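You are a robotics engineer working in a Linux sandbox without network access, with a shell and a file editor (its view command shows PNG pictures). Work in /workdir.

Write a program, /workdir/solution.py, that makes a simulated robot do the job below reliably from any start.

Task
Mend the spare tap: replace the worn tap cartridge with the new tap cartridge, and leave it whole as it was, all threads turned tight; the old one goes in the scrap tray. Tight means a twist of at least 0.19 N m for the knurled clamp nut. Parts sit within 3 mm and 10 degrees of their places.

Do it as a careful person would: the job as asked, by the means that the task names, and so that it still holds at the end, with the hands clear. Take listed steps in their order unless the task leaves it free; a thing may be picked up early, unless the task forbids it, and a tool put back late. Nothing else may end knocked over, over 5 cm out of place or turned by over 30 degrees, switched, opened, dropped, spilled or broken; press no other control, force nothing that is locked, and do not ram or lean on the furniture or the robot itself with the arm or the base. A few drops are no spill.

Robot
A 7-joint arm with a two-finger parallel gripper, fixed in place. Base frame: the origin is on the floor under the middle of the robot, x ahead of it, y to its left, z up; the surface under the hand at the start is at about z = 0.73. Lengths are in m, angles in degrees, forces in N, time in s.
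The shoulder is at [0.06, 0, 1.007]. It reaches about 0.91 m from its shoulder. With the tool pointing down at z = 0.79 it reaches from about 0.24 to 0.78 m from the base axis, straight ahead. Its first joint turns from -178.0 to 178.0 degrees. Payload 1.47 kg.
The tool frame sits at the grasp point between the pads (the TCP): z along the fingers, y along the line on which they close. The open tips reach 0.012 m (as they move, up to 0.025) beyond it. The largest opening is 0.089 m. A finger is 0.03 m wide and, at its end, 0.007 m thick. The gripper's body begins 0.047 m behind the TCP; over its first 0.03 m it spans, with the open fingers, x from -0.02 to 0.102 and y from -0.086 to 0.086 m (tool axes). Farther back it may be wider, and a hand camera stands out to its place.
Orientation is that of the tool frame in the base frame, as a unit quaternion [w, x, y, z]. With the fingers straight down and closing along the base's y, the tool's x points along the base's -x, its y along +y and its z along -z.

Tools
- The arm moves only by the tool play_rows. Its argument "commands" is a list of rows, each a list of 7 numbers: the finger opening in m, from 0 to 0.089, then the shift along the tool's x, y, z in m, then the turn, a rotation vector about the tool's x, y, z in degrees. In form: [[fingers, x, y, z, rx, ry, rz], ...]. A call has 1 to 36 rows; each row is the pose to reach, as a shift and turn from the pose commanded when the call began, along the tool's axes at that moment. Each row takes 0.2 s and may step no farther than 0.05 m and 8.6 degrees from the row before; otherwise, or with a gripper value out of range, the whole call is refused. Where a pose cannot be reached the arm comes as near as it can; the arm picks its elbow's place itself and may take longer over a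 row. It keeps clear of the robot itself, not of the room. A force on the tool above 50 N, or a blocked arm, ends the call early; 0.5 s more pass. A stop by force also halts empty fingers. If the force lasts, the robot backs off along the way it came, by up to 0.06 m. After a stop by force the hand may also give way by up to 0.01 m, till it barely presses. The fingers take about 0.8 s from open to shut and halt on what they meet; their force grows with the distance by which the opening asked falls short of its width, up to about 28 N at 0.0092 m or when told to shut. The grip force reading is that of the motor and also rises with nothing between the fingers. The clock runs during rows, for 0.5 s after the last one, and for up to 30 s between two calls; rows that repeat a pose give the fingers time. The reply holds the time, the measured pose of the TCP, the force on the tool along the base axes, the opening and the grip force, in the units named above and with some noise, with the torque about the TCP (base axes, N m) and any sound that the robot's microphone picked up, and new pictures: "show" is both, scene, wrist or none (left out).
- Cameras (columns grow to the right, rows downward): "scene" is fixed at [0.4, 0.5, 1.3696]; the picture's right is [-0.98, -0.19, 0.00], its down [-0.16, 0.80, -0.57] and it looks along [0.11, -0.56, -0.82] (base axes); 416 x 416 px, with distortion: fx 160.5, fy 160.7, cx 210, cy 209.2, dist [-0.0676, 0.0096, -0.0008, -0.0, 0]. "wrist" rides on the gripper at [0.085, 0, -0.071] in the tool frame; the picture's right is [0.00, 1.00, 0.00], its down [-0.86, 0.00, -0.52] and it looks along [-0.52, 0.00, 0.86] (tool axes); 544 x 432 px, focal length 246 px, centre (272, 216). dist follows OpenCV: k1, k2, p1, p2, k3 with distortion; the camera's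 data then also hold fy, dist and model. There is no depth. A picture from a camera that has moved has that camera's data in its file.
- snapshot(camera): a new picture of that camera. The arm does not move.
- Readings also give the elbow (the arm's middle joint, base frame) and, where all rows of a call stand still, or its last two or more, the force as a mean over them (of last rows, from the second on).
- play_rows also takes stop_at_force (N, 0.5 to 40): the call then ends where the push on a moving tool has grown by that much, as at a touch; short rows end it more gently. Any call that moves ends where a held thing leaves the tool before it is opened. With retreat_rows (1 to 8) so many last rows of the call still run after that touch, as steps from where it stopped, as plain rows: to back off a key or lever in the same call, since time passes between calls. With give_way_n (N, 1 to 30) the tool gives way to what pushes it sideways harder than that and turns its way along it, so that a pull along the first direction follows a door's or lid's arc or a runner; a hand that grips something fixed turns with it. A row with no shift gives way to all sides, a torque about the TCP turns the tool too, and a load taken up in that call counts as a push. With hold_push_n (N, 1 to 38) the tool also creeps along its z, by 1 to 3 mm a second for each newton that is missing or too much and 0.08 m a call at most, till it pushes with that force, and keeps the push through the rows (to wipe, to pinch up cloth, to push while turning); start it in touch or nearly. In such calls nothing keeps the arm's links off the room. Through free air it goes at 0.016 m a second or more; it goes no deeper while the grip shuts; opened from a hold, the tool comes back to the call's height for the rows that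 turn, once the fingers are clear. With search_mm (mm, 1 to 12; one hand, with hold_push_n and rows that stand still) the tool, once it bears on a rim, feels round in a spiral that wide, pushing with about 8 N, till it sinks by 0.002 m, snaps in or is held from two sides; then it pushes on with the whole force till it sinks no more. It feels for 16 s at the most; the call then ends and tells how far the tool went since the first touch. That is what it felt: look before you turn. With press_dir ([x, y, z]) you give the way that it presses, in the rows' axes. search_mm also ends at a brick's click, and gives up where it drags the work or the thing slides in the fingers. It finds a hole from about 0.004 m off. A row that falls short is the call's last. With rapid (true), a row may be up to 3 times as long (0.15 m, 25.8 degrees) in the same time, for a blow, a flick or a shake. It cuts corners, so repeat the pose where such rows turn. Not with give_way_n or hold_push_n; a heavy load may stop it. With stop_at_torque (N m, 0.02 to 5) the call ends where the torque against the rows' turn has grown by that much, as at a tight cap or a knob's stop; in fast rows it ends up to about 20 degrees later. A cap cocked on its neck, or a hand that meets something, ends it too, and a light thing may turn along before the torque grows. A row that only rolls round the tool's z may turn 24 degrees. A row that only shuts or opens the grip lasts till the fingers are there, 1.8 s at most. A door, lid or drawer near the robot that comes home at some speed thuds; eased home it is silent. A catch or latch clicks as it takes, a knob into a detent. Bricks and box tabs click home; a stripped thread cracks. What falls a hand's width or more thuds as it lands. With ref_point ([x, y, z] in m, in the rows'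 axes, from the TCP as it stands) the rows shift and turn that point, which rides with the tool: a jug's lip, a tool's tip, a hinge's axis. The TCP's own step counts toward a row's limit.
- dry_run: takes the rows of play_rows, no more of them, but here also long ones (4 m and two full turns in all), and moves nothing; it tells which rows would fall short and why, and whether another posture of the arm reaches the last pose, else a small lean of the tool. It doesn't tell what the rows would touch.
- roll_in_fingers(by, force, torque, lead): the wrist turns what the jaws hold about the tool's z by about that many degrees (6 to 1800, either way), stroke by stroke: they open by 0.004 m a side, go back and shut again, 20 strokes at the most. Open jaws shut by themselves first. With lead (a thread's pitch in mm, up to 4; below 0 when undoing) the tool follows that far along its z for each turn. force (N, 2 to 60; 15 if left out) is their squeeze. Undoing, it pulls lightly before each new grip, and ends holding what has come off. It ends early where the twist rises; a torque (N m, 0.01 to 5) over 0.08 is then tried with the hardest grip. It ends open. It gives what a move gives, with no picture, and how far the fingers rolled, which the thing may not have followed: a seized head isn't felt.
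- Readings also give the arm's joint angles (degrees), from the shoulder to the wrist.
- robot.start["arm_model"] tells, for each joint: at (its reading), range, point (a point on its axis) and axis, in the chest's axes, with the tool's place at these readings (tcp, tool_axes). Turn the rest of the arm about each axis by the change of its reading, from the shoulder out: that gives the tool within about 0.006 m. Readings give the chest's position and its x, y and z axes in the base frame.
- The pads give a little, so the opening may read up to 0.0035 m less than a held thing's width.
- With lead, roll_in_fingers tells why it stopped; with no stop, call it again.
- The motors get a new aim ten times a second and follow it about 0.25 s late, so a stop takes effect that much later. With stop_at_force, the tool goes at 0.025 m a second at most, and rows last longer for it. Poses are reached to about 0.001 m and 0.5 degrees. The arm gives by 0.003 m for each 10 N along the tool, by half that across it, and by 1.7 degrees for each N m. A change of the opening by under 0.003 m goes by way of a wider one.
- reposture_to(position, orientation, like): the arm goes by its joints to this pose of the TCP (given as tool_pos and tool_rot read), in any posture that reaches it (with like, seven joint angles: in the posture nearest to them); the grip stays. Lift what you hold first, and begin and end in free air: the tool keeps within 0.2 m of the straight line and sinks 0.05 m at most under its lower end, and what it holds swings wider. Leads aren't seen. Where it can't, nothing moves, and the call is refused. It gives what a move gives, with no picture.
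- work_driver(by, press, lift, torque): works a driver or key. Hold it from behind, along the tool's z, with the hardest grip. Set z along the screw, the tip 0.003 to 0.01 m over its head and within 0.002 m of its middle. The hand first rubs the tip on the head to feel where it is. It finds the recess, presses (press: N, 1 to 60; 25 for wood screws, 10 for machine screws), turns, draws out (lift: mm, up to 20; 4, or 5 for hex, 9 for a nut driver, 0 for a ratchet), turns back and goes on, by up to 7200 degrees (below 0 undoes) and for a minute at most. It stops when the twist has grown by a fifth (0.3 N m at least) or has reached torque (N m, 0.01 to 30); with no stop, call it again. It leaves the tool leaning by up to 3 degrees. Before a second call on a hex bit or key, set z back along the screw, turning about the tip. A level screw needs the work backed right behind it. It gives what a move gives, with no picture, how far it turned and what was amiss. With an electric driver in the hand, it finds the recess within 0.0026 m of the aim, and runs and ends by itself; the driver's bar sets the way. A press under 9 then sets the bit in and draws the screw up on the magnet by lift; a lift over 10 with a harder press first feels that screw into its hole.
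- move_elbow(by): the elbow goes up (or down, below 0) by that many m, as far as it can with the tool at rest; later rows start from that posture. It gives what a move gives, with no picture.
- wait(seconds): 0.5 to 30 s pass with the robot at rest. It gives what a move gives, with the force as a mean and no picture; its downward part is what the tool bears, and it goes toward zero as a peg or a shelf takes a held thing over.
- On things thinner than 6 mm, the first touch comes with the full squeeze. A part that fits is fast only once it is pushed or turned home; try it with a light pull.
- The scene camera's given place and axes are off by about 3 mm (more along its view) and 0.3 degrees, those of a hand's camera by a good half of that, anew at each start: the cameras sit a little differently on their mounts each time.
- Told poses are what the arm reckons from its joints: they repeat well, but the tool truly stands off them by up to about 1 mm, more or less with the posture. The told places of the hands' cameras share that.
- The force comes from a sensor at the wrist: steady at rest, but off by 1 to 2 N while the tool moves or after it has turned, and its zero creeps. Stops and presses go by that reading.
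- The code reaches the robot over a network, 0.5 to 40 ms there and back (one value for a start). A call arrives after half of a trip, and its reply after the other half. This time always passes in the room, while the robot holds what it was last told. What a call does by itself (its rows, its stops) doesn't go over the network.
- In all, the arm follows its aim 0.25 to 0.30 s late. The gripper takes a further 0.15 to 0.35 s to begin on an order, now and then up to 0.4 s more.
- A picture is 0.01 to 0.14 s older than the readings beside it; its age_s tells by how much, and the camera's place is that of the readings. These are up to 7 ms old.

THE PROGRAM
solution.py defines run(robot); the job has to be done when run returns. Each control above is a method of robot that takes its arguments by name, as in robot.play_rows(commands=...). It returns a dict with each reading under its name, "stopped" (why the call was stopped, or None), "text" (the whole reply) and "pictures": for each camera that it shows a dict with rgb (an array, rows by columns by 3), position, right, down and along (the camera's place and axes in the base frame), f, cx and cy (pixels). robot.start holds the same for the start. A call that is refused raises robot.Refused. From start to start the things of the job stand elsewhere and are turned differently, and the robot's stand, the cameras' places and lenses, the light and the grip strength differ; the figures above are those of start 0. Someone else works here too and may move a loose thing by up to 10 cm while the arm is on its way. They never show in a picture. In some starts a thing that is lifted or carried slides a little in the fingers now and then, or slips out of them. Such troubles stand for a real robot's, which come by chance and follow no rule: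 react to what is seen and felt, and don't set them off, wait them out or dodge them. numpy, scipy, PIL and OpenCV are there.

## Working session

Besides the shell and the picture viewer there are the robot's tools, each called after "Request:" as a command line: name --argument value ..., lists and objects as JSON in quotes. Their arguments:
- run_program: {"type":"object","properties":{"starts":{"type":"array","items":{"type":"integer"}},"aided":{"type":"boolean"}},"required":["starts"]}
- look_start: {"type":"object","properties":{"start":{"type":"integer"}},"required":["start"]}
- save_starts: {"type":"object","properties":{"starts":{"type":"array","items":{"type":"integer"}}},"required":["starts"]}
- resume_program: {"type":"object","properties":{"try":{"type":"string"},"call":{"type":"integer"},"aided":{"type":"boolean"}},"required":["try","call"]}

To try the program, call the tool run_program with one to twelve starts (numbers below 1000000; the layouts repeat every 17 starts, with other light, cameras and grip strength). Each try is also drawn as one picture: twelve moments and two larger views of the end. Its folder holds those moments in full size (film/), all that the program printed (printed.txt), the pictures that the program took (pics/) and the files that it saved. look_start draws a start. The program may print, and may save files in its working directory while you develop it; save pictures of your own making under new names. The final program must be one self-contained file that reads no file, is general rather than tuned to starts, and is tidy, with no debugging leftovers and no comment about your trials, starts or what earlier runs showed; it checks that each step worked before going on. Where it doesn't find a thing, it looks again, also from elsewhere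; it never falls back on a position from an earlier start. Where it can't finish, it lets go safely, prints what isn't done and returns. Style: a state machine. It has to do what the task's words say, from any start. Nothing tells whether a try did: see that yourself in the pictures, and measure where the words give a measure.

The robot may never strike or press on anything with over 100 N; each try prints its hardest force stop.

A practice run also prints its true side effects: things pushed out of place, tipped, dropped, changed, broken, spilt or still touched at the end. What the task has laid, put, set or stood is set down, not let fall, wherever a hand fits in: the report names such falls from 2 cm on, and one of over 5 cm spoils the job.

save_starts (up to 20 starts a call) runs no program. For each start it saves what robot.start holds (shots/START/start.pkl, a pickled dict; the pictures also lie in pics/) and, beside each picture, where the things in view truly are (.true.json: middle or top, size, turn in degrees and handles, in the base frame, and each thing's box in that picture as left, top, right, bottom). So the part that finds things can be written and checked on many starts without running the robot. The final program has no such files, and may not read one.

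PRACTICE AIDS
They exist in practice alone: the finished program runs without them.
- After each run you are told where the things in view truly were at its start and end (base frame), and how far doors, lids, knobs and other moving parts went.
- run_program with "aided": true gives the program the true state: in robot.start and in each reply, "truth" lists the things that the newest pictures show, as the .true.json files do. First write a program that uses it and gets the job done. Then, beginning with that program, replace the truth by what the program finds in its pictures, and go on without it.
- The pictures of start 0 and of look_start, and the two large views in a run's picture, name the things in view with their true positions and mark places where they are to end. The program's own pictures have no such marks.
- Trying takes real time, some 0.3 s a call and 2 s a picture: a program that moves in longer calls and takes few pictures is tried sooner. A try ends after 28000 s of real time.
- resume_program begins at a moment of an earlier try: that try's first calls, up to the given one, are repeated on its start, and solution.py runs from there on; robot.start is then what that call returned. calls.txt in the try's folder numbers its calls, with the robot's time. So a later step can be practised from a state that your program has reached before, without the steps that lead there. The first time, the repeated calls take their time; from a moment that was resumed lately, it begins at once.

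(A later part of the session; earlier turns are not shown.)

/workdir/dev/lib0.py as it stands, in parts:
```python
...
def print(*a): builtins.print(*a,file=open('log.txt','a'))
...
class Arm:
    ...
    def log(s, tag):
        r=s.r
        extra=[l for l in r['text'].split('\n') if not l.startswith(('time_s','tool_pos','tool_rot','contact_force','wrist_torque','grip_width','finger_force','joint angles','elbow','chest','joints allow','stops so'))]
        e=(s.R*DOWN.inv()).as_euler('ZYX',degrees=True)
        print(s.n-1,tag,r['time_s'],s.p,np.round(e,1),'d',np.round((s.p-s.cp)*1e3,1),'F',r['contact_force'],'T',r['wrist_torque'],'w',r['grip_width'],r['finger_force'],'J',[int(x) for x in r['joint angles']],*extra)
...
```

View /workdir/pics/a.png

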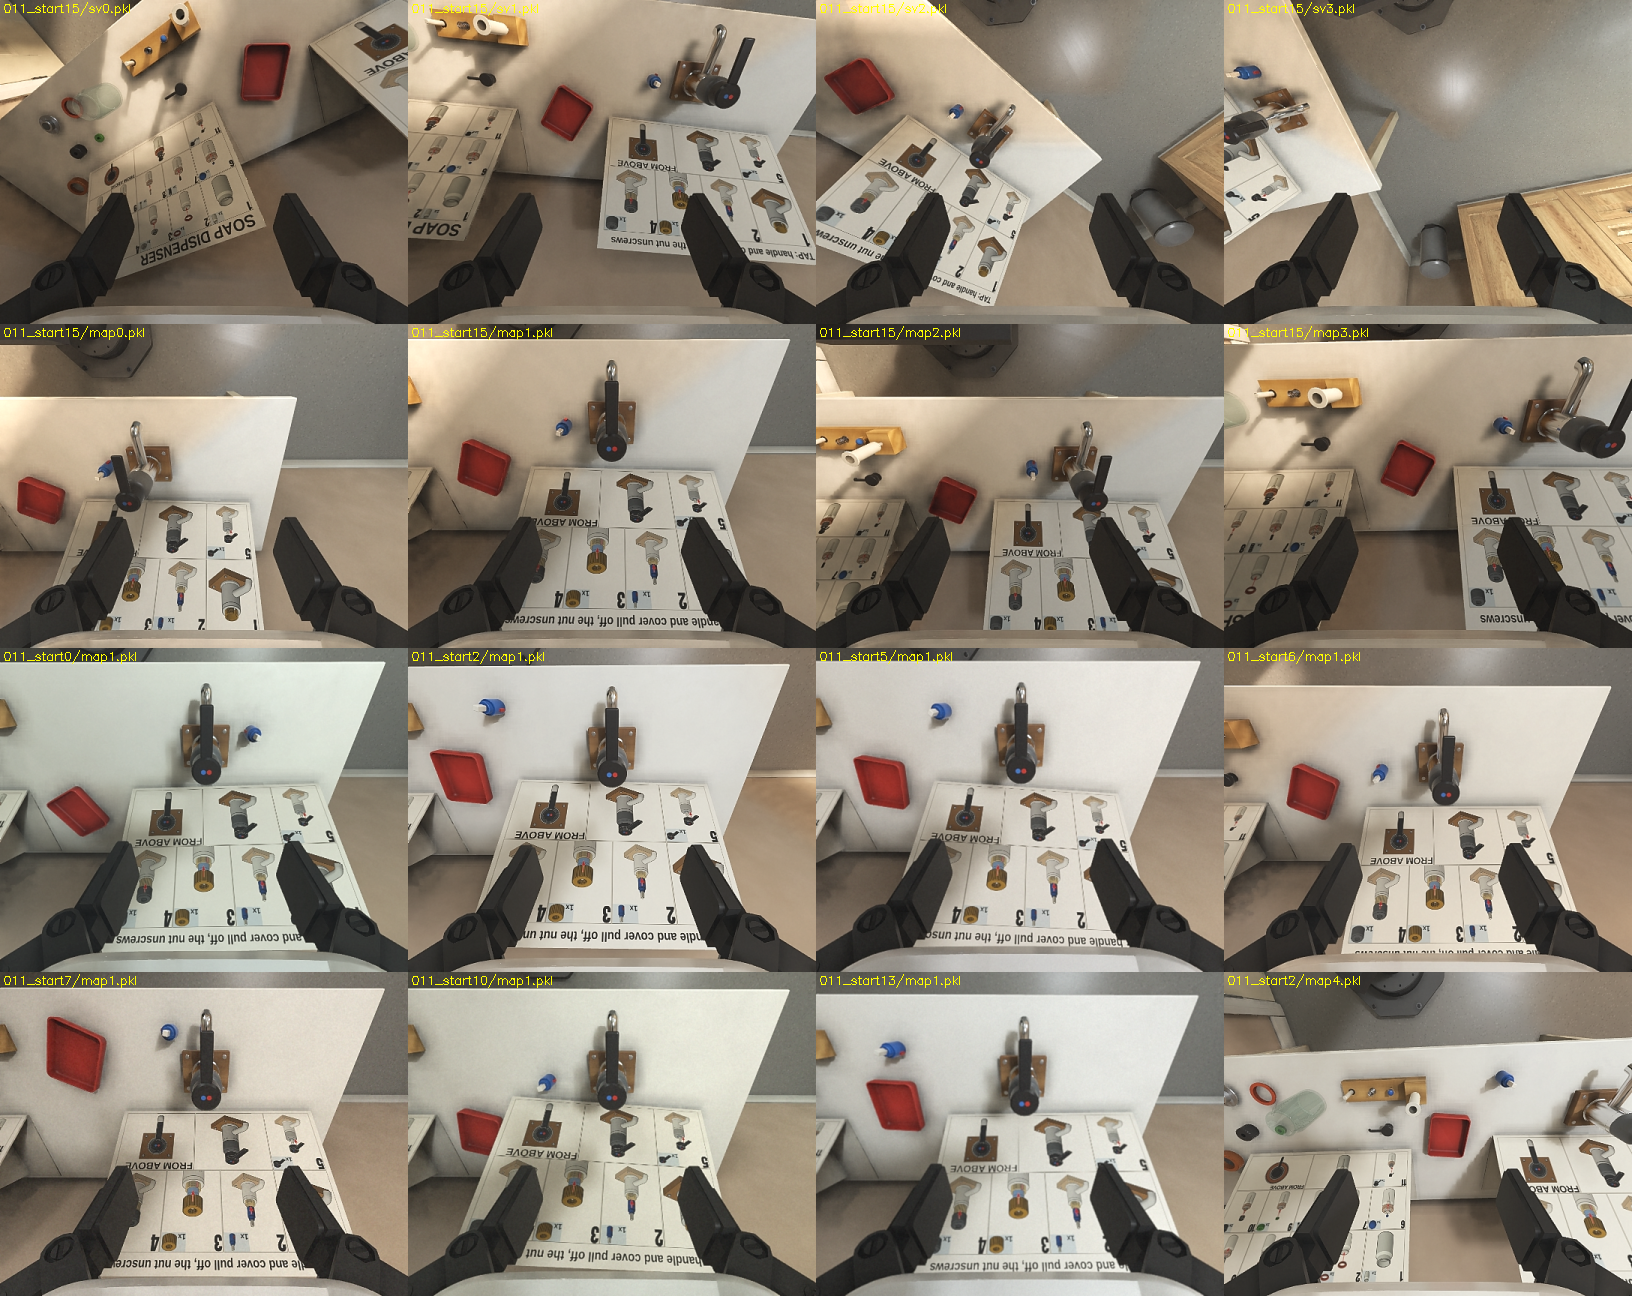

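```bash
cd /workdir; mkdir -p src; cat > src/10_basics.py <<'E'
"""Mend the spare tap: swap its worn cartridge for the new one and put it together again.

The job is a state machine (class Job, at the end). Before it come, in this order: the
parts' shapes, the hand camera, fitting shapes to pictures, the map of the bench, the arm,
and the skills that the states use. Lengths are in m and angles in degrees.
"""
from dataclasses import dataclass, field

import cv2
import numpy as np
from scipy import ndimage
from scipy.optimize import least_squares
from scipy.spatial.transform import Rotation

MM = 0.001
UP = np.array([0.0, 0.0, 1.0])
DOWN = np.diag([-1.0, 1.0, -1.0])


class Trouble(Exception):
    """A step did not work."""


class Slipped(Trouble):
    """The held part has left the fingers."""


# ---------------------------------------------------------------- geometry

def wrap(angle):
    return (angle + 180.0) % 360.0 - 180.0


def heading(angle):
    return np.array([np.cos(np.radians(angle)), np.sin(np.radians(angle)), 0.0])


def bearing(v):
    return float(np.degrees(np.arctan2(v[1], v[0])))


def flat_distance(a, b):
    return float(np.hypot(a[0] - b[0], a[1] - b[1]))


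def at_height(p, z):
    return np.array([p[0], p[1], z])


def turn(x=0.0, y=0.0, z=0.0):
    """The matrix of a rotation vector."""
    return cv2.Rodrigues(np.radians([x, y, z]))[0]


def turn_vector(R):
    return Rotation.from_matrix(R).as_rotvec(degrees=True)


def tool_turn(yaw, lean=0.0):
    """Fingers down with the camera looking towards yaw; a lean above 0 raises the camera."""
    return turn(z=yaw) @ turn(y=lean) @ DOWN


@dataclass
class Pose:
    p: np.ndarray
    R: np.ndarray = field(default_factory=lambda: np.eye(3))

    def apply(self, points):
        return points @ self.R.T + self.p

    def inverse(self):
        return Pose(-self.R.T @ self.p, self.R.T)

    def __matmul__(self, other):
        return Pose(self.apply(other.p), self.R @ other.R)

    @property
    def yaw(self):
        return bearing(self.R[:, 0])

    @property
    def tilt(self):
        return float(np.degrees(np.arccos(np.clip(self.R[2, 2], -1, 1))))


E
cat > src/30_view.py <<'E'
# ---------------------------------------------------------------- the hand camera

def ramp(x, zero, one):
    return np.clip((x - zero) / (one - zero), 0, 1)


def sample(image, uv):
    """Bilinear values of an image at points of shape (..., 2); 0 outside it."""
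    flat = uv.reshape(-1, 2).astype(np.float32)
    grid = np.pad(flat, ((0, -len(flat) % 256), (0, 0))).reshape(-1, 256, 2)
    values = cv2.remap(image, grid, None, cv2.INTER_LINEAR)
    return values.reshape(-1, *image.shape[2:])[:len(flat)].reshape(uv.shape[:-1] + image.shape[2:])


class View:
    """A picture of the hand camera, scaled so that the bench is about white.

    mount is the correction (shift, turn) of the camera's told place, shared by all views."""

    def __init__(self, picture, tool, opening, mount):
        self.tool, self.opening, self.mount = tool, opening, mount
        axes = np.array([picture["right"], picture["down"], picture["along"]], float)
        self.told = Pose(np.array(picture["position"], float), axes.T)
        self.f = float(picture["f"])
        self.centre = np.array([picture["cx"], picture["cy"]], float) - 0.5
        raw = cv2.GaussianBlur(picture["rgb"].astype(np.float32), (0, 0), 0.7)
        self.clear = self.unhidden(raw.shape[:2])
        pixels = raw[::3, ::3][self.clear[::3, ::3] > 0]
        light = pixels.min(axis=1)
        low, high = np.percentile(light, [60, 90])
        self.rgb = raw / np.median(pixels[(light >= low) & (light <= high)], axis=0).clip(1)

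    @property
    def camera(self):
        return self.told @ Pose(self.mount[:3], turn(*self.mount[3:]))

    def project(self, points):
        q = self.camera.inverse().apply(points)
        return self.f * q[..., :2] / np.maximum(q[..., 2:], 0.005) + self.centre

    def ray(self, uv):
        xy = (np.asarray(uv, float) - self.centre) / self.f
        return np.concatenate([xy, np.ones_like(xy[..., :1])], axis=-1) @ self.camera.R.T

    def on_level(self, uv, z):
        ray, eye = self.ray(uv), self.camera.p
        return eye + ray * (z - eye[2]) / np.minimum(ray[..., 2:], -1e-3)

    def unhidden(self, size):
        """1 where the gripper is not in the way."""
        clear = np.ones(size, np.uint8)
        for block in hand_blocks(self.opening)[:-2]:
            uv = self.project(self.tool.apply(block))
            cv2.fillConvexPoly(clear, cv2.convexHull(np.round(uv).astype(np.int32)), 0)
        return cv2.erode(clear, np.ones((9, 9), np.uint8), borderValue=0).astype(np.float32)

    def colour(self, name):
        """How well each pixel, from 0 to 1, matches one of the job's colours."""
        r, g, b = np.moveaxis(np.log(self.rgb + 0.05), -1, 0)
        light = self.rgb.mean(axis=2)
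        around = cv2.blur(cv2.dilate(cv2.blur(light, (9, 9)), np.ones((61, 61))), (41, 41))
        light = light / around.clip(0.5, 1.1)
        plain = ramp(np.maximum(abs(r - g), abs(g - b)), 0.26, 0.14)
        tests = {
            "red": lambda: ramp(r - g, 0.4, 0.65) * ramp(g - b, 0.45, 0.25),
            "blue": lambda: ramp(b - r, 0.25, 0.5),
            "brass": lambda: ramp(g - b, 0.5, 0.75) * ramp(r - g, 0.6, 0.45),
            "brown": lambda: ramp(r - b, 0.22, 0.38) * ramp(r - g, 0.6, 0.45) * ramp(g - b, 0.8, 0.6),
            "black": lambda: plain * ramp(light, 0.5, 0.36),
            "grey": lambda: plain * ramp(light, 0.75, 0.6) * ramp(light, 0.12, 0.22),
        }
        return (tests[name]() * self.clear).astype(np.float32)

    def dot_pairs(self):
        """Pixel places (red, blue) of neighbouring dots, as on top of the handle."""
        r, g, b = np.moveaxis(self.rgb, -1, 0)
        dots = []
        for excess in (r - np.maximum(g, b), b - r):
            strong = (excess / (self.rgb.mean(axis=2) + 0.1) > 0.28) & (self.clear > 0)
            count, labels, stats, _ = cv2.connectedComponentsWithStats(strong.astype(np.uint8))
            dots.append([])
            for i in range(1, count):
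                x, y, w, h, area = stats[i]
                if 5 <= area <= 700 and area > 0.45 * w * h:
                    weight = excess[y:y + h, x:x + w] * (labels[y:y + h, x:x + w] == i)
                    row, column = ndimage.center_of_mass(ramp(weight / weight.max(), 0.3, 0.7))
                    dots[-1].append((np.array([x + column, y + row]), max(w, h)))
        return [np.array([red, blue]) for red, a in dots[0] for blue, b in dots[1]
                if np.linalg.norm(red - blue) < a + b + 2 and 0.4 < a / b < 2.5]


E
cat > src/20_shapes.py <<'E'
def box(xs, ys, zs):
    return np.array([[x, y, z] for x in xs for y in ys for z in zs], float) * MM

def tip_reach(opening):
    """How far the finger tips stand beyond the TCP: they swing on arcs."""
    return float(np.interp(opening, [0, 0.02, 0.04, 0.06, 0.075, 0.089], [0.025, 0.0248, 0.0232, 0.0201, 0.0165, 0.012]))

def hand_blocks(opening):
    tip, gap = tip_reach(opening) / MM, opening / 2 / MM
    blocks=[]
    for side in (-1, 1):
        blocks.append(box((-15, 15), side * (gap + np.array([0, 7])), (tip, tip - 38)))
    return blocks+[None,None]
E
cat > dev/common.py <<'E'
import glob,pickle,sys,os,time
exec(''.join(open(f).read() for f in sorted(glob.glob('/workdir/src/*.py'))))
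from PIL import Image
np.set_printoptions(precision=4, suppress=True, linewidth=200)
def load(f,mount=None):
    r=pickle.load(open(f,'rb')); q=r['tool_rot']
    v=View(r['pictures']['wrist'],Pose(np.array(r['tool_pos']),Rotation.from_quat([*q[1:],q[0]]).as_matrix()),r['grip_width'],np.zeros(6) if mount is None else mount)
    v.truth={x['name']:x for x in (r.get('truth') or [])}; v.file=f
    return v
def tile(ims,cols,out):
    H=max(i.shape[0] for i in ims);W=max(i.shape[1] for i in ims)
    m=np.zeros((-(-len(ims)//cols)*H,cols*W,3),np.uint8)
    for j,i in enumerate(ims): m[j//cols*H:j//cols*H+i.shape[0],j%cols*W:j%cols*W+i.shape[1]]=i if i.ndim==3 else i[...,None]
    Image.fromarray(m).save(f'/workdir/pics/{out}.png')
def u8(x,g=210): return np.clip(x*g,0,255).astype(np.uint8)
def calib(d,verbose=False):
    m=np.zeros(6); vs=[load(f'{d}/{n}.pkl',m) for n in ('map1','top','h0','h90','h180') if os.path.exists(f'{d}/{n}.pkl')]+[load(sorted(glob.glob(d+'/h_grip*.pkl'),key=len)[0],m)]
    T=np.array([*vs[0].truth['tap cover']['centre'][:2],0.886]); h=vs[0].truth['tap cover']['yaw']-90
    obs=[min(v.dot_pairs(),key=lambda p:np.linalg.norm(p.mean(0)-v.project(T))) for v in vs]
    def res(x):
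        m[:]=x[:6]*[MM,MM,MM,1,1,1]; c=T+[x[6]*MM,x[7]*MM,0]; e=heading(h+x[8]-90)*x[9]*MM
        return np.concatenate([(v.project(np.array([c+e,c-e]))-o).ravel()/0.3 for v,o in zip(vs,obs)]+[x[:3]/2,x[3:6]/0.2])
    s=least_squares(res,np.r_[np.zeros(9),4]); r=res(s.x)
    if verbose: print(d,np.round(s.x,2),'rms px',np.round(np.sqrt(np.mean(r[:-6]**2))*0.3,2))
    return m
E
cat > dev/t1.py <<'E'
exec(open('/workdir/dev/common.py').read())
for d in sorted(glob.glob('runs/011*'))+['runs/005_start1','runs/009_start4']: calib(d,True)
E
python3 dev/t1.py
```

```text
runs/011_start0 [-2.6   0.31 -0.3   0.    0.07  0.09 -0.39 -0.52 -0.13  3.88] rms px 0.11
runs/011_start10 [ 1.23 -0.64 -3.67 -0.11 -0.   -0.02 -1.06 -0.67 -0.42  3.92] rms px 0.11
runs/011_start13 [-1.33  0.57 -1.7  -0.12  0.15  0.12  0.69 -0.14  0.09  3.93] rms px 0.13
runs/011_start15 [ 0.03  0.72  0.77  0.06 -0.02 -0.01 -0.42  0.44  0.02  3.88] rms px 0.07
runs/011_start2 [ 0.43 -1.83 -0.9   0.07 -0.03 -0.03  1.07  0.29  0.08  3.87] rms px 0.08
runs/011_start5 [-0.61  1.22 -0.54 -0.21 -0.01 -0.01  0.37 -0.71 -0.14  3.9 ] rms px 0.21
runs/011_start6 [-1.14 -1.05 -0.89 -0.16 -0.14 -0.04  0.41  0.13 -0.23  3.86] rms px 0.1
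runs/011_start7 [-2.12  0.34  0.26  0.03 -0.02  0.02  0.2   0.86  0.03  3.85] rms px 0.13
runs/005_start1 [-1.1   0.98  0.4  -0.02 -0.06 -0.02  0.22  0.37 -0.05  3.88] rms px 0.18
runs/009_start4 [ 2.93 -0.78  0.78 -0.18 -0.37 -0.27 -0.33  0.2   0.03  3.92] rms px 0.27
```

```bash
cd /workdir && ls -la . src dev && cat src/*.py
```

```text
.:
total 44
drwxr-xr-x  8 agent agent 4096 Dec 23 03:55 .
drwxr-xr-x 22 root  root  4096 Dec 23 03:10 ..
drwxr-xr-x  2 agent agent 4096 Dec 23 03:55 dev
drwxr-xr-x  2 agent agent 4096 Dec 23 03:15 pics
drwxr-xr-x 21 agent agent 4096 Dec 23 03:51 runs
drwxr-xr-x 19 agent agent 4096 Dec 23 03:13 shots
-rw-r--r--  1 agent agent 7229 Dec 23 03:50 solution.py
drwxr-xr-x  2 agent agent 4096 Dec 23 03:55 src
drwxr-xr-x  3 agent agent 4096 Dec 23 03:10 start0

dev:
total 48
drwxr-xr-x 2 agent agent 4096 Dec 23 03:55 .
drwxr-xr-x 8 agent agent 4096 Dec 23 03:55 ..
-rw-r--r-- 1 agent agent 4921 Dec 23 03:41 aided1.py
-rw-r--r-- 1 agent agent 1703 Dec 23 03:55 common.py
-rwxr-xr-x 1 agent agent   45 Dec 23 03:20 last
-rwxr-xr-x 1 agent agent  249 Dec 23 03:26 lg
-rw-r--r-- 1 agent agent 3542 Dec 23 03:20 lib0.py
-rw-r--r-- 1 agent agent  509 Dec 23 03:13 mont.py
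-rw-r--r-- 1 agent agent 1061 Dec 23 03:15 show.py
-rw-r--r-- 1 agent agent  137 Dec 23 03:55 t1.py
-rw-r--r-- 1 agent agent  900 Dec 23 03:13 tab.py

src:
total 24
drwxr-xr-x 2 agent agent 4096 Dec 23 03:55 .
drwxr-xr-x 8 agent agent 4096 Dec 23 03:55 ..
-rw-r--r-- 1 agent agent 2098 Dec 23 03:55 10_basics.py
-rw-r--r-- 1 agent agent  566 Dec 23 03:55 20_shapes.py
-rw-r--r-- 1 agent agent 4488 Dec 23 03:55 30_view.py
"""Mend the spare tap: swap its worn cartridge for the new one and put it together again.

The job is a state machine (class Job, at the end). Before it come, in this order: the
parts' shapes, the hand camera, fitting shapes to pictures, the map of the bench, the arm,
and the skills that the states use. Lengths are in m and angles in degrees.
"""
from dataclasses import dataclass, field

import cv2
import numpy as np
from scipy import ndimage
from scipy.optimize import least_squares
from scipy.spatial.transform import Rotation

MM = 0.001
UP = np.array([0.0, 0.0, 1.0])
DOWN = np.diag([-1.0, 1.0, -1.0])


class Trouble(Exception):
    """A step did not work."""


class Slipped(Trouble):
    """The held part has left the fingers."""


# ---------------------------------------------------------------- geometry

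def wrap(angle):
    return (angle + 180.0) % 360.0 - 180.0


def heading(angle):
    return np.array([np.cos(np.radians(angle)), np.sin(np.radians(angle)), 0.0])


def bearing(v):
    return float(np.degrees(np.arctan2(v[1], v[0])))


def flat_distance(a, b):
    return float(np.hypot(a[0] - b[0], a[1] - b[1]))


def at_height(p, z):
    return np.array([p[0], p[1], z])


def turn(x=0.0, y=0.0, z=0.0):
    """The matrix of a rotation vector."""
    return cv2.Rodrigues(np.radians([x, y, z]))[0]


def turn_vector(R):
    return Rotation.from_matrix(R).as_rotvec(degrees=True)


def tool_turn(yaw, lean=0.0):
    """Fingers down with the camera looking towards yaw; a lean above 0 raises the camera."""
    return turn(z=yaw) @ turn(y=lean) @ DOWN


@dataclass
class Pose:
    p: np.ndarray
    R: np.ndarray = field(default_factory=lambda: np.eye(3))

    def apply(self, points):
        return points @ self.R.T + self.p

    def inverse(self):
        return Pose(-self.R.T @ self.p, self.R.T)

    def __matmul__(self, other):
        return Pose(self.apply(other.p), self.R @ other.R)

    @property
    def yaw(self):
        return bearing(self.R[:, 0])

    @property
    def tilt(self):
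        return float(np.degrees(np.arccos(np.clip(self.R[2, 2], -1, 1))))


def box(xs, ys, zs):
    return np.array([[x, y, z] for x in xs for y in ys for z in zs], float) * MM

def tip_reach(opening):
    """How far the finger tips stand beyond the TCP: they swing on arcs."""
    return float(np.interp(opening, [0, 0.02, 0.04, 0.06, 0.075, 0.089], [0.025, 0.0248, 0.0232, 0.0201, 0.0165, 0.012]))

def hand_blocks(opening):
    tip, gap = tip_reach(opening) / MM, opening / 2 / MM
    blocks=[]
    for side in (-1, 1):
        blocks.append(box((-15, 15), side * (gap + np.array([0, 7])), (tip, tip - 38)))
    return blocks+[None,None]
# ---------------------------------------------------------------- the hand camera

def ramp(x, zero, one):
    return np.clip((x - zero) / (one - zero), 0, 1)


def sample(image, uv):
    """Bilinear values of an image at points of shape (..., 2); 0 outside it."""
    flat = uv.reshape(-1, 2).astype(np.float32)
    grid = np.pad(flat, ((0, -len(flat) % 256), (0, 0))).reshape(-1, 256, 2)
    values = cv2.remap(image, grid, None, cv2.INTER_LINEAR)
    return values.reshape(-1, *image.shape[2:])[:len(flat)].reshape(uv.shape[:-1] + image.shape[2:])


class View:
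    """A picture of the hand camera, scaled so that the bench is about white.

    mount is the correction (shift, turn) of the camera's told place, shared by all views."""

    def __init__(self, picture, tool, opening, mount):
        self.tool, self.opening, self.mount = tool, opening, mount
        axes = np.array([picture["right"], picture["down"], picture["along"]], float)
        self.told = Pose(np.array(picture["position"], float), axes.T)
        self.f = float(picture["f"])
        self.centre = np.array([picture["cx"], picture["cy"]], float) - 0.5
        raw = cv2.GaussianBlur(picture["rgb"].astype(np.float32), (0, 0), 0.7)
        self.clear = self.unhidden(raw.shape[:2])
        pixels = raw[::3, ::3][self.clear[::3, ::3] > 0]
        light = pixels.min(axis=1)
        low, high = np.percentile(light, [60, 90])
        self.rgb = raw / np.median(pixels[(light >= low) & (light <= high)], axis=0).clip(1)

    @property
    def camera(self):
        return self.told @ Pose(self.mount[:3], turn(*self.mount[3:]))

    def project(self, points):
        q = self.camera.inverse().apply(points)
        return self.f * q[..., :2] / np.maximum(q[..., 2:], 0.005) + self.centre

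    def ray(self, uv):
        xy = (np.asarray(uv, float) - self.centre) / self.f
        return np.concatenate([xy, np.ones_like(xy[..., :1])], axis=-1) @ self.camera.R.T

    def on_level(self, uv, z):
        ray, eye = self.ray(uv), self.camera.p
        return eye + ray * (z - eye[2]) / np.minimum(ray[..., 2:], -1e-3)

    def unhidden(self, size):
        """1 where the gripper is not in the way."""
        clear = np.ones(size, np.uint8)
        for block in hand_blocks(self.opening)[:-2]:
            uv = self.project(self.tool.apply(block))
            cv2.fillConvexPoly(clear, cv2.convexHull(np.round(uv).astype(np.int32)), 0)
        return cv2.erode(clear, np.ones((9, 9), np.uint8), borderValue=0).astype(np.float32)

    def colour(self, name):
        """How well each pixel, from 0 to 1, matches one of the job's colours."""
        r, g, b = np.moveaxis(np.log(self.rgb + 0.05), -1, 0)
        light = self.rgb.mean(axis=2)
        around = cv2.blur(cv2.dilate(cv2.blur(light, (9, 9)), np.ones((61, 61))), (41, 41))
        light = light / around.clip(0.5, 1.1)
        plain = ramp(np.maximum(abs(r - g), abs(g - b)), 0.26, 0.14)
        tests = {
            "red": lambda: ramp(r - g, 0.4, 0.65) * ramp(g - b, 0.45, 0.25),
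            "blue": lambda: ramp(b - r, 0.25, 0.5),
            "brass": lambda: ramp(g - b, 0.5, 0.75) * ramp(r - g, 0.6, 0.45),
            "brown": lambda: ramp(r - b, 0.22, 0.38) * ramp(r - g, 0.6, 0.45) * ramp(g - b, 0.8, 0.6),
            "black": lambda: plain * ramp(light, 0.5, 0.36),
            "grey": lambda: plain * ramp(light, 0.75, 0.6) * ramp(light, 0.12, 0.22),
        }
        return (tests[name]() * self.clear).astype(np.float32)

    def dot_pairs(self):
        """Pixel places (red, blue) of neighbouring dots, as on top of the handle."""
        r, g, b = np.moveaxis(self.rgb, -1, 0)
        dots = []
        for excess in (r - np.maximum(g, b), b - r):
            strong = (excess / (self.rgb.mean(axis=2) + 0.1) > 0.28) & (self.clear > 0)
            count, labels, stats, _ = cv2.connectedComponentsWithStats(strong.astype(np.uint8))
            dots.append([])
            for i in range(1, count):
                x, y, w, h, area = stats[i]
                if 5 <= area <= 700 and area > 0.45 * w * h:
                    weight = excess[y:y + h, x:x + w] * (labels[y:y + h, x:x + w] == i)
                    row, column = ndimage.center_of_mass(ramp(weight / weight.max(), 0.3, 0.7))
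                    dots[-1].append((np.array([x + column, y + row]), max(w, h)))
        return [np.array([red, blue]) for red, a in dots[0] for blue, b in dots[1]
                if np.linalg.norm(red - blue) < a + b + 2 and 0.4 < a / b < 2.5]
```

```bash
cd /workdir && cat dev/common.py dev/lib0.py dev/aided1.py dev/show.py dev/last dev/lg
```

```text
import glob,pickle,sys,os,time
exec(''.join(open(f).read() for f in sorted(glob.glob('/workdir/src/*.py'))))
from PIL import Image
np.set_printoptions(precision=4, suppress=True, linewidth=200)
def load(f,mount=None):
    r=pickle.load(open(f,'rb')); q=r['tool_rot']
    v=View(r['pictures']['wrist'],Pose(np.array(r['tool_pos']),Rotation.from_quat([*q[1:],q[0]]).as_matrix()),r['grip_width'],np.zeros(6) if mount is None else mount)
    v.truth={x['name']:x for x in (r.get('truth') or [])}; v.file=f
    return v
def tile(ims,cols,out):
    H=max(i.shape[0] for i in ims);W=max(i.shape[1] for i in ims)
    m=np.zeros((-(-len(ims)//cols)*H,cols*W,3),np.uint8)
    for j,i in enumerate(ims): m[j//cols*H:j//cols*H+i.shape[0],j%cols*W:j%cols*W+i.shape[1]]=i if i.ndim==3 else i[...,None]
    Image.fromarray(m).save(f'/workdir/pics/{out}.png')
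def u8(x,g=210): return np.clip(x*g,0,255).astype(np.uint8)
def calib(d,verbose=False):
    m=np.zeros(6); vs=[load(f'{d}/{n}.pkl',m) for n in ('map1','top','h0','h90','h180') if os.path.exists(f'{d}/{n}.pkl')]+[load(sorted(glob.glob(d+'/h_grip*.pkl'),key=len)[0],m)]
    T=np.array([*vs[0].truth['tap cover']['centre'][:2],0.886]); h=vs[0].truth['tap cover']['yaw']-90
    obs=[min(v.dot_pairs(),key=lambda p:np.linalg.norm(p.mean(0)-v.project(T))) for v in vs]
    def res(x):
        m[:]=x[:6]*[MM,MM,MM,1,1,1]; c=T+[x[6]*MM,x[7]*MM,0]; e=heading(h+x[8]-90)*x[9]*MM
        return np.concatenate([(v.project(np.array([c+e,c-e]))-o).ravel()/0.3 for v,o in zip(vs,obs)]+[x[:3]/2,x[3:6]/0.2])
    s=least_squares(res,np.r_[np.zeros(9),4]); r=res(s.x)
    if verbose: print(d,np.round(s.x,2),'rms px',np.round(np.sqrt(np.mean(r[:-6]**2))*0.3,2))
    return m
import numpy as np, pickle
from scipy.spatial.transform import Rotation as Rot
np.set_printoptions(precision=4, suppress=True, linewidth=200)
import builtins
def print(*a): builtins.print(*a,file=open('log.txt','a'))
DOWN = Rot.from_quat([0,1,0,0])
def down(yaw=0., pitch=0.):
    return Rot.from_euler('z', yaw, degrees=True)*Rot.from_euler('y', pitch, degrees=True)*DOWN
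def wrap(a): return (a+180)%360-180
def az(p): return np.degrees(np.arctan2(p[1],p[0]-0.06))
CAM_T=np.array([0.085,0,-0.071]); CAM_A=np.array([-0.517,0,0.856])
class Arm:
    def __init__(s, robot):
        s.robot=robot; s.n=0; s.take(robot.start); s.w=s.r['grip_width'] if s.r['finger_force']<5 else 0; s.sync()
    def sync(s): s.cp=s.p.copy(); s.cR=s.R
    def take(s, r):
        s.r=r; s.p=np.array(r['tool_pos'],float); q=r['tool_rot']; s.R=Rot.from_quat([q[1],q[2],q[3],q[0]])
        s.F=np.array(r['contact_force'])
        if r.get('truth'): s.truth=r['truth']
        s.n+=1
        return r
    def log(s, tag):
        r=s.r
        extra=[l for l in r['text'].split('\n') if not l.startswith(('time_s','tool_pos','tool_rot','contact_force','wrist_torque','grip_width','finger_force','joint angles','elbow','chest','joints allow','stops so'))]
        e=(s.R*DOWN.inv()).as_euler('ZYX',degrees=True)
        print(s.n-1,tag,r['time_s'],s.p,np.round(e,1),'d',np.round((s.p-s.cp)*1e3,1),'F',r['contact_force'],'T',r['wrist_torque'],'w',r['grip_width'],r['finger_force'],'J',[int(x) for x in r['joint angles']],*extra)
    def rows(s,rows,**kw):
        r=s.take(s.robot.play_rows(commands=[[float(x) for x in q] for q in rows],**kw))
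        if r['stopped'] or 'out of reach' in r['text'] or 'hold_push_n' in kw or 'give_way_n' in kw: s.sync()
        else:
            s.cp=s.cp+s.cR.apply(rows[-1][1:4]); s.cR=s.cR*Rot.from_rotvec(rows[-1][4:7],degrees=True)
        return r
    def move(s, p=None, R=None, w=None, step=0.035, astep=8., hold=0, **kw):
        p=s.cp if p is None else np.array(p,float); R=s.cR if R is None else R
        if w is not None: s.w=w
        while True:
            d=s.cR.inv().apply(p-s.cp); rv=(s.cR.inv()*R).as_rotvec(degrees=True)
            n=max(1,int(np.ceil(max(np.linalg.norm(d)/step,np.linalg.norm(rv)/astep))))
            m=min(n,36-hold)
            rows=[[s.w,*(d*(i+1)/n),*(rv*(i+1)/n)] for i in range(m)]
            rows+= [rows[-1]]*hold
            r=s.rows(rows,**kw)
            if 'out of reach' in r['text'] or (r['stopped'] and not kw): s.log('BAD'); raise RuntimeError('short')
            if m==n or r['stopped']: return r
    def rel(s,d,**kw): return s.move(s.cp+np.array(d),**kw)
    def z(s,z,**kw): return s.move([*s.cp[:2],z],**kw)
    def grip(s,w,n=1,**kw):
        s.w=w
        return s.rows([[w,0,0,0,0,0,0]]*n,**kw)
    def wait(s,t=0.5): return s.take(s.robot.wait(seconds=t))
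    def posture(s,p,yaw,pitch=0):
        R=down(yaw,pitch); q=R.as_quat()
        s.take(s.robot.reposture_to(position=[float(x) for x in p],orientation=[float(q[i]) for i in (3,0,1,2)],like=[float(az(p)),10,0,90,0,80,float(wrap(az(p)-yaw-180))]))
        s.cp=np.array(p,float); s.cR=R
    def snap(s,name,which='zzz',cam='wrist'):
        r=s.take({**s.r,'truth':None,**s.robot.snapshot(camera=cam)})
        pickle.dump(r,open(f'{name}.pkl','wb'))
        if r.get('truth') and which!='zzz': print('   ',name,[(x['name'],x['centre'],x['yaw'],x['tilt'],x['foot_top_z']) for x in r['truth'] if which in x['name']])
    def thing(s,name):
        for x in s.truth:
            if x['name']==name: return x
N={'h':'tap handle','c':'tap cover','n':'knurled clamp nut','w':'worn tap cartridge','k':'tap cartridge'}
def run(robot):
    a=Arm(robot)
    try: job(a,robot)
    except RuntimeError:
        a.sync(); a.wait(2); a.move([*a.cp[:2],1.0],w=0.085); a.snap('fail',N[a.cur]); a.snap('fail2',N[a.cur],'scene')
        x=a.thing(N[a.cur])
        if x and x['centre'][2]>0.72:
            p=x['centre'][:2]; a.posture([*p,0.97],az(p)-30); a.z(0.9)
            for i in range(4): a.move(R=down(az(p)-30-90*i),hold=1); a.snap(f'drop_{a.cur}{i}',N[a.cur])
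def job(a,robot):
    T=np.array(a.thing('tap cover')['centre'])[:2]; Y=a.thing('tap cover')['yaw']+90
    K=a.thing('tap cartridge'); S=a.thing('scrap')
    def u(d): return np.array([np.cos(np.radians(d)),np.sin(np.radians(d))])
    obs=[np.array(K['centre'][:2]),np.array(S['top'][:2])]; spots=[]
    for v in (0.1,-0.1,0.17,-0.17,0.24,-0.24,0.3):
        p=T-0.04*u(Y)+v*u(Y+90)
        if np.linalg.norm(p-obs[0])>0.065 and np.linalg.norm(p-obs[1])>0.11 and np.hypot(p[0]-0.06,p[1])<0.72: spots.append(p)
    if len(spots)<3: spots.append(T-0.1*u(Y)-0.07*u(Y+90))
    def go(p,yaw,z=0.925):
        y0=(a.cR*DOWN.inv()).as_euler('ZYX',degrees=True)[0]
        j0=a.r['joint angles'][6]; j1=wrap(az(p)-yaw-180); d=wrap(yaw-y0); want=(az(p)-az(a.cp))-(j1-j0); d+=360*round((want-d)/360)
        n=int(abs(d)//150)+1; p0=a.cp.copy()
        for i in range(n): a.move(p0+(np.array([*p,z])-p0)*(i+1)/n,down(y0+d*(i+1)/n),step=0.02,hold=1)
    def inhand(tag):
        x=a.thing(N[a.cur])
        if x: print('    inhand',a.cur,tag,np.round(a.R.inv().apply(np.array(x['centre'])-a.p)*1e3,1),'tilt',x['tilt'],'yaw',round(wrap(x['yaw']-(a.R*DOWN.inv()).as_euler('ZYX',degrees=True)[0])),'w',a.r['grip_width'],a.r['finger_force'])
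    def grab(c,z,w):
        a.cur=c; a.grip(w); a.z(z,step=0.015,hold=1); a.grip(0); a.snap(c+'_grip%d'%a.n); inhand('grip')
    def park(p,z,yaw):
        a.z(0.925 if a.cur in 'cnwk' else 0.91,step=0.01); inhand('up'); go(p,yaw); inhand('over'); a.z(z+0.015,step=0.02); inhand('low'); a.snap(a.cur+'_low'); a.z(z-0.01,step=0.002,stop_at_force=3); a.grip(a.r['grip_width']+0.02); a.z(0.81+(z>0.78)*0.03); a.snap(a.cur+'_park'); a.z(0.925)
    a.cur='h'
    for i,d in enumerate((-10,25,60,95)):
        p=[*(np.array([0.06,0])+0.4*u(d)),1.12]
        if i==0: a.posture(p,d-20); a.wait()
        else: a.move(p,down(d-20),hold=1)
        a.snap(f'sv{i}')
    for i,v in enumerate((0.12,0,-0.12,-0.24,-0.36)):
        p=T+v*u(Y+90)-np.array([0.06,0]); p=p*min(1,0.62/np.linalg.norm(p))+[0.06,0]-(0.09 if i%2==0 else 0.0)*u(Y)
        a.move([*p,1.05],down(min(Y,az(p)-20)),hold=1); a.snap(f'map{i}')
    a.move([*T,0.97],down(Y)); a.z(0.93,hold=2); a.snap('h0')
    a.move(R=down(Y-90),hold=2); a.snap('h90'); a.move(R=down(Y-179),hold=2); a.snap('h180'); a.move(R=down(Y))
    grab('h',0.885,0.06); park(spots[0],0.755,Y); go(T,Y)
    grab('c',0.848,0.07); park(spots[1],0.760,Y); go(T,az(T)-180)
    grab('n',0.848,0.06)
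    for i in range(5):
        a.take(robot.roll_in_fingers(by=-720,force=25,torque=0.6,lead=-1.5)); a.log('roll'); a.sync()
        if a.r['grip_width']<0.045: break
    inhand('off'); z=a.thing(N['n'])['foot_top_z'][0]
    park(spots[2],0.73+a.p[2]-z,Y); a.posture([*T,0.95],Y)
    grab('w',0.881,0.03); park(S['top'][:2],0.807,az(S['top'])-30)
    a.snap('x'); go(K['centre'][:2],az(K['centre'])-30); a.snap('k_above'); K=a.thing(N['k'])
    p=np.array(K['centre'][:2])-0.0017*u(K['yaw']-90); g=K['yaw']+90; k=0
    if abs(wrap(az(p)-g))<25: k=-90
    go(p,g+k); a.z(0.84,hold=2); a.snap('k_park')
    def fit(z,yaw,f):
        a.z(0.925 if a.cur in 'cnwk' else 0.91,step=0.01); inhand('up'); go(T,yaw); a.snap(a.cur+'_over'); inhand('over')
        a.z(z-0.004,step=0.002,stop_at_force=3); a.log('ins'); inhand('in'); print('       ',a.thing(N[a.cur]))
        if a.p[2]>z+0.007: a.rows([[0]*7]*5,hold_push_n=5,search_mm=5); a.log('search')
        if a.p[2]>z+0.007: raise RuntimeError
        a.z(z-0.006,step=0.001,stop_at_force=f); a.log('ins'); print('       ',a.thing(N[a.cur]))
    grab('k',0.803,0.035); fit(0.881,Y+k,6); a.grip(0.035); a.z(0.925)
    def find(c,p):
        go(p,Y); a.snap(c+'_above'); x=a.thing(N[c]); q=np.array(x['centre'][:2]); y=Y
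        if c=='h': y=x['yaw']+90; q=q+0.029*u(y)
        print('    found',c,np.round((q-p)*1e3),x['yaw'],x['tilt']); go(q,y)
    find('n',spots[2]); grab('n',0.757,0.06); fit(0.854,az(T)-180,6)
    for i in range(5):
        a.take(robot.roll_in_fingers(by=720,force=25,torque=0.3,lead=1.5)); a.log('roll'); a.sync(); print('       ',a.thing(N[a.cur]))
        if 'stopped' in a.r['text']: break
    a.w=0.065; a.z(0.925); a.snap('n_on'); a.posture([*T,0.95],Y)
    find('c',spots[1]); grab('c',0.760,0.07); fit(0.848,Y,12); a.grip(0.07); a.z(0.925)
    find('h',spots[0]); grab('h',0.755,0.06); fit(0.885,Y,12); a.grip(0.06); a.z(1.0); a.snap('end','t')
import pickle,sys,numpy as np,cv2
from PIL import Image
# show.py out scale cols [crop x0,y0,x1,y1|-] files
out,scale,cols,crop=sys.argv[1],float(sys.argv[2]),int(sys.argv[3]),sys.argv[4]
ims=[]
for f in sys.argv[5:]:
    if f.endswith('pkl'):
        p=pickle.load(open(f,'rb'))
        p=p.get('pictures',{'wrist':p}); i=(p.get('wrist') or p.get('scene'))['rgb']
    else: i=np.array(Image.open(f).convert('RGB'))
    if crop!='-':
        x0,y0,x1,y1=map(int,crop.split(',')); i=i[y0:y1,x0:x1]
    g=min(2.5,235/max(1,np.percentile(i,99)))
    i=np.clip(i*g,0,255).astype(np.uint8)
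    i=cv2.resize(i,None,fx=scale,fy=scale,interpolation=cv2.INTER_CUBIC if scale>=1 else cv2.INTER_AREA)
    cv2.putText(i,'/'.join(f.replace('/pics','').split('/')[-2:]),(3,12),0,0.4,(255,255,0),1)
    ims.append(i)
H=max(i.shape[0] for i in ims);W=max(i.shape[1] for i in ims)
m=np.zeros((-(-len(ims)//cols)*H,cols*W,3),np.uint8)
for j,i in enumerate(ims): m[j//cols*H:j//cols*H+i.shape[0],j%cols*W:j%cols*W+i.shape[1]]=i
Image.fromarray(m).save(f'/workdir/pics/{out}.png')
#!/bin/bash
ls -d /workdir/runs/*/ | tail -1
#!/bin/bash
sed "s/the force on the tool changed by as much as was asked; the commanded pose now lies on the row's line, as far along as the tool got/TOUCH/; s/'size': [^]]*], //; s/'name': //; s/; the commanded pose is now the measured one//" "$@"
```

```bash
cd /workdir && ls runs runs/011_start5 runs/011_start0 && python dev/show.py a 1 3 - runs/011_start5/{sv0,sv1,sv2,sv3,map0,map1,map2,map3,map4}.pkl && python dev/show.py b 1 3 - runs/011_start5/{h0,h_park,c_above,n_above,k_above,k_park,k_over,n_over,c_over}.pkl
```

```text
runs:
002_start1
003_start1
004_start1
005_start1
006_start1
007_start1
008_start1
009_start4
010_start4
011_start0
011_start10
011_start13
011_start15
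011_start2
011_start5
011_start6
011_start7
012_start15
012_start6

runs/011_start0:
c_grip45.pkl
calls.txt
film
film.png
h0.pkl
h180.pkl
h90.pkl
h_grip31.pkl
h_low.pkl
h_park.pkl
log.txt
map0.pkl
map1.pkl
map2.pkl
map3.pkl
map4.pkl
pics
printed.txt
solution.py
sv0.pkl
sv1.pkl
sv2.pkl
sv3.pkl

runs/011_start5:
c_above.pkl
c_grip129.pkl
c_grip45.pkl
c_low.pkl
c_over.pkl
c_park.pkl
calls.txt
end.pkl
film
film.png
h0.pkl
h180.pkl
h90.pkl
h_above.pkl
h_grip144.pkl
h_grip31.pkl
h_low.pkl
h_over.pkl
h_park.pkl
k_above.pkl
k_grip96.pkl
k_over.pkl
k_park.pkl
log.txt
map0.pkl
map1.pkl
map2.pkl
map3.pkl
map4.pkl
n_above.pkl
n_grip111.pkl
n_grip59.pkl
n_low.pkl
n_on.pkl
n_over.pkl
n_park.pkl
pics
printed.txt
solution.py
sv0.pkl
sv1.pkl
sv2.pkl
sv3.pkl
w_grip76.pkl
w_low.pkl
w_park.pkl
x.pkl
```

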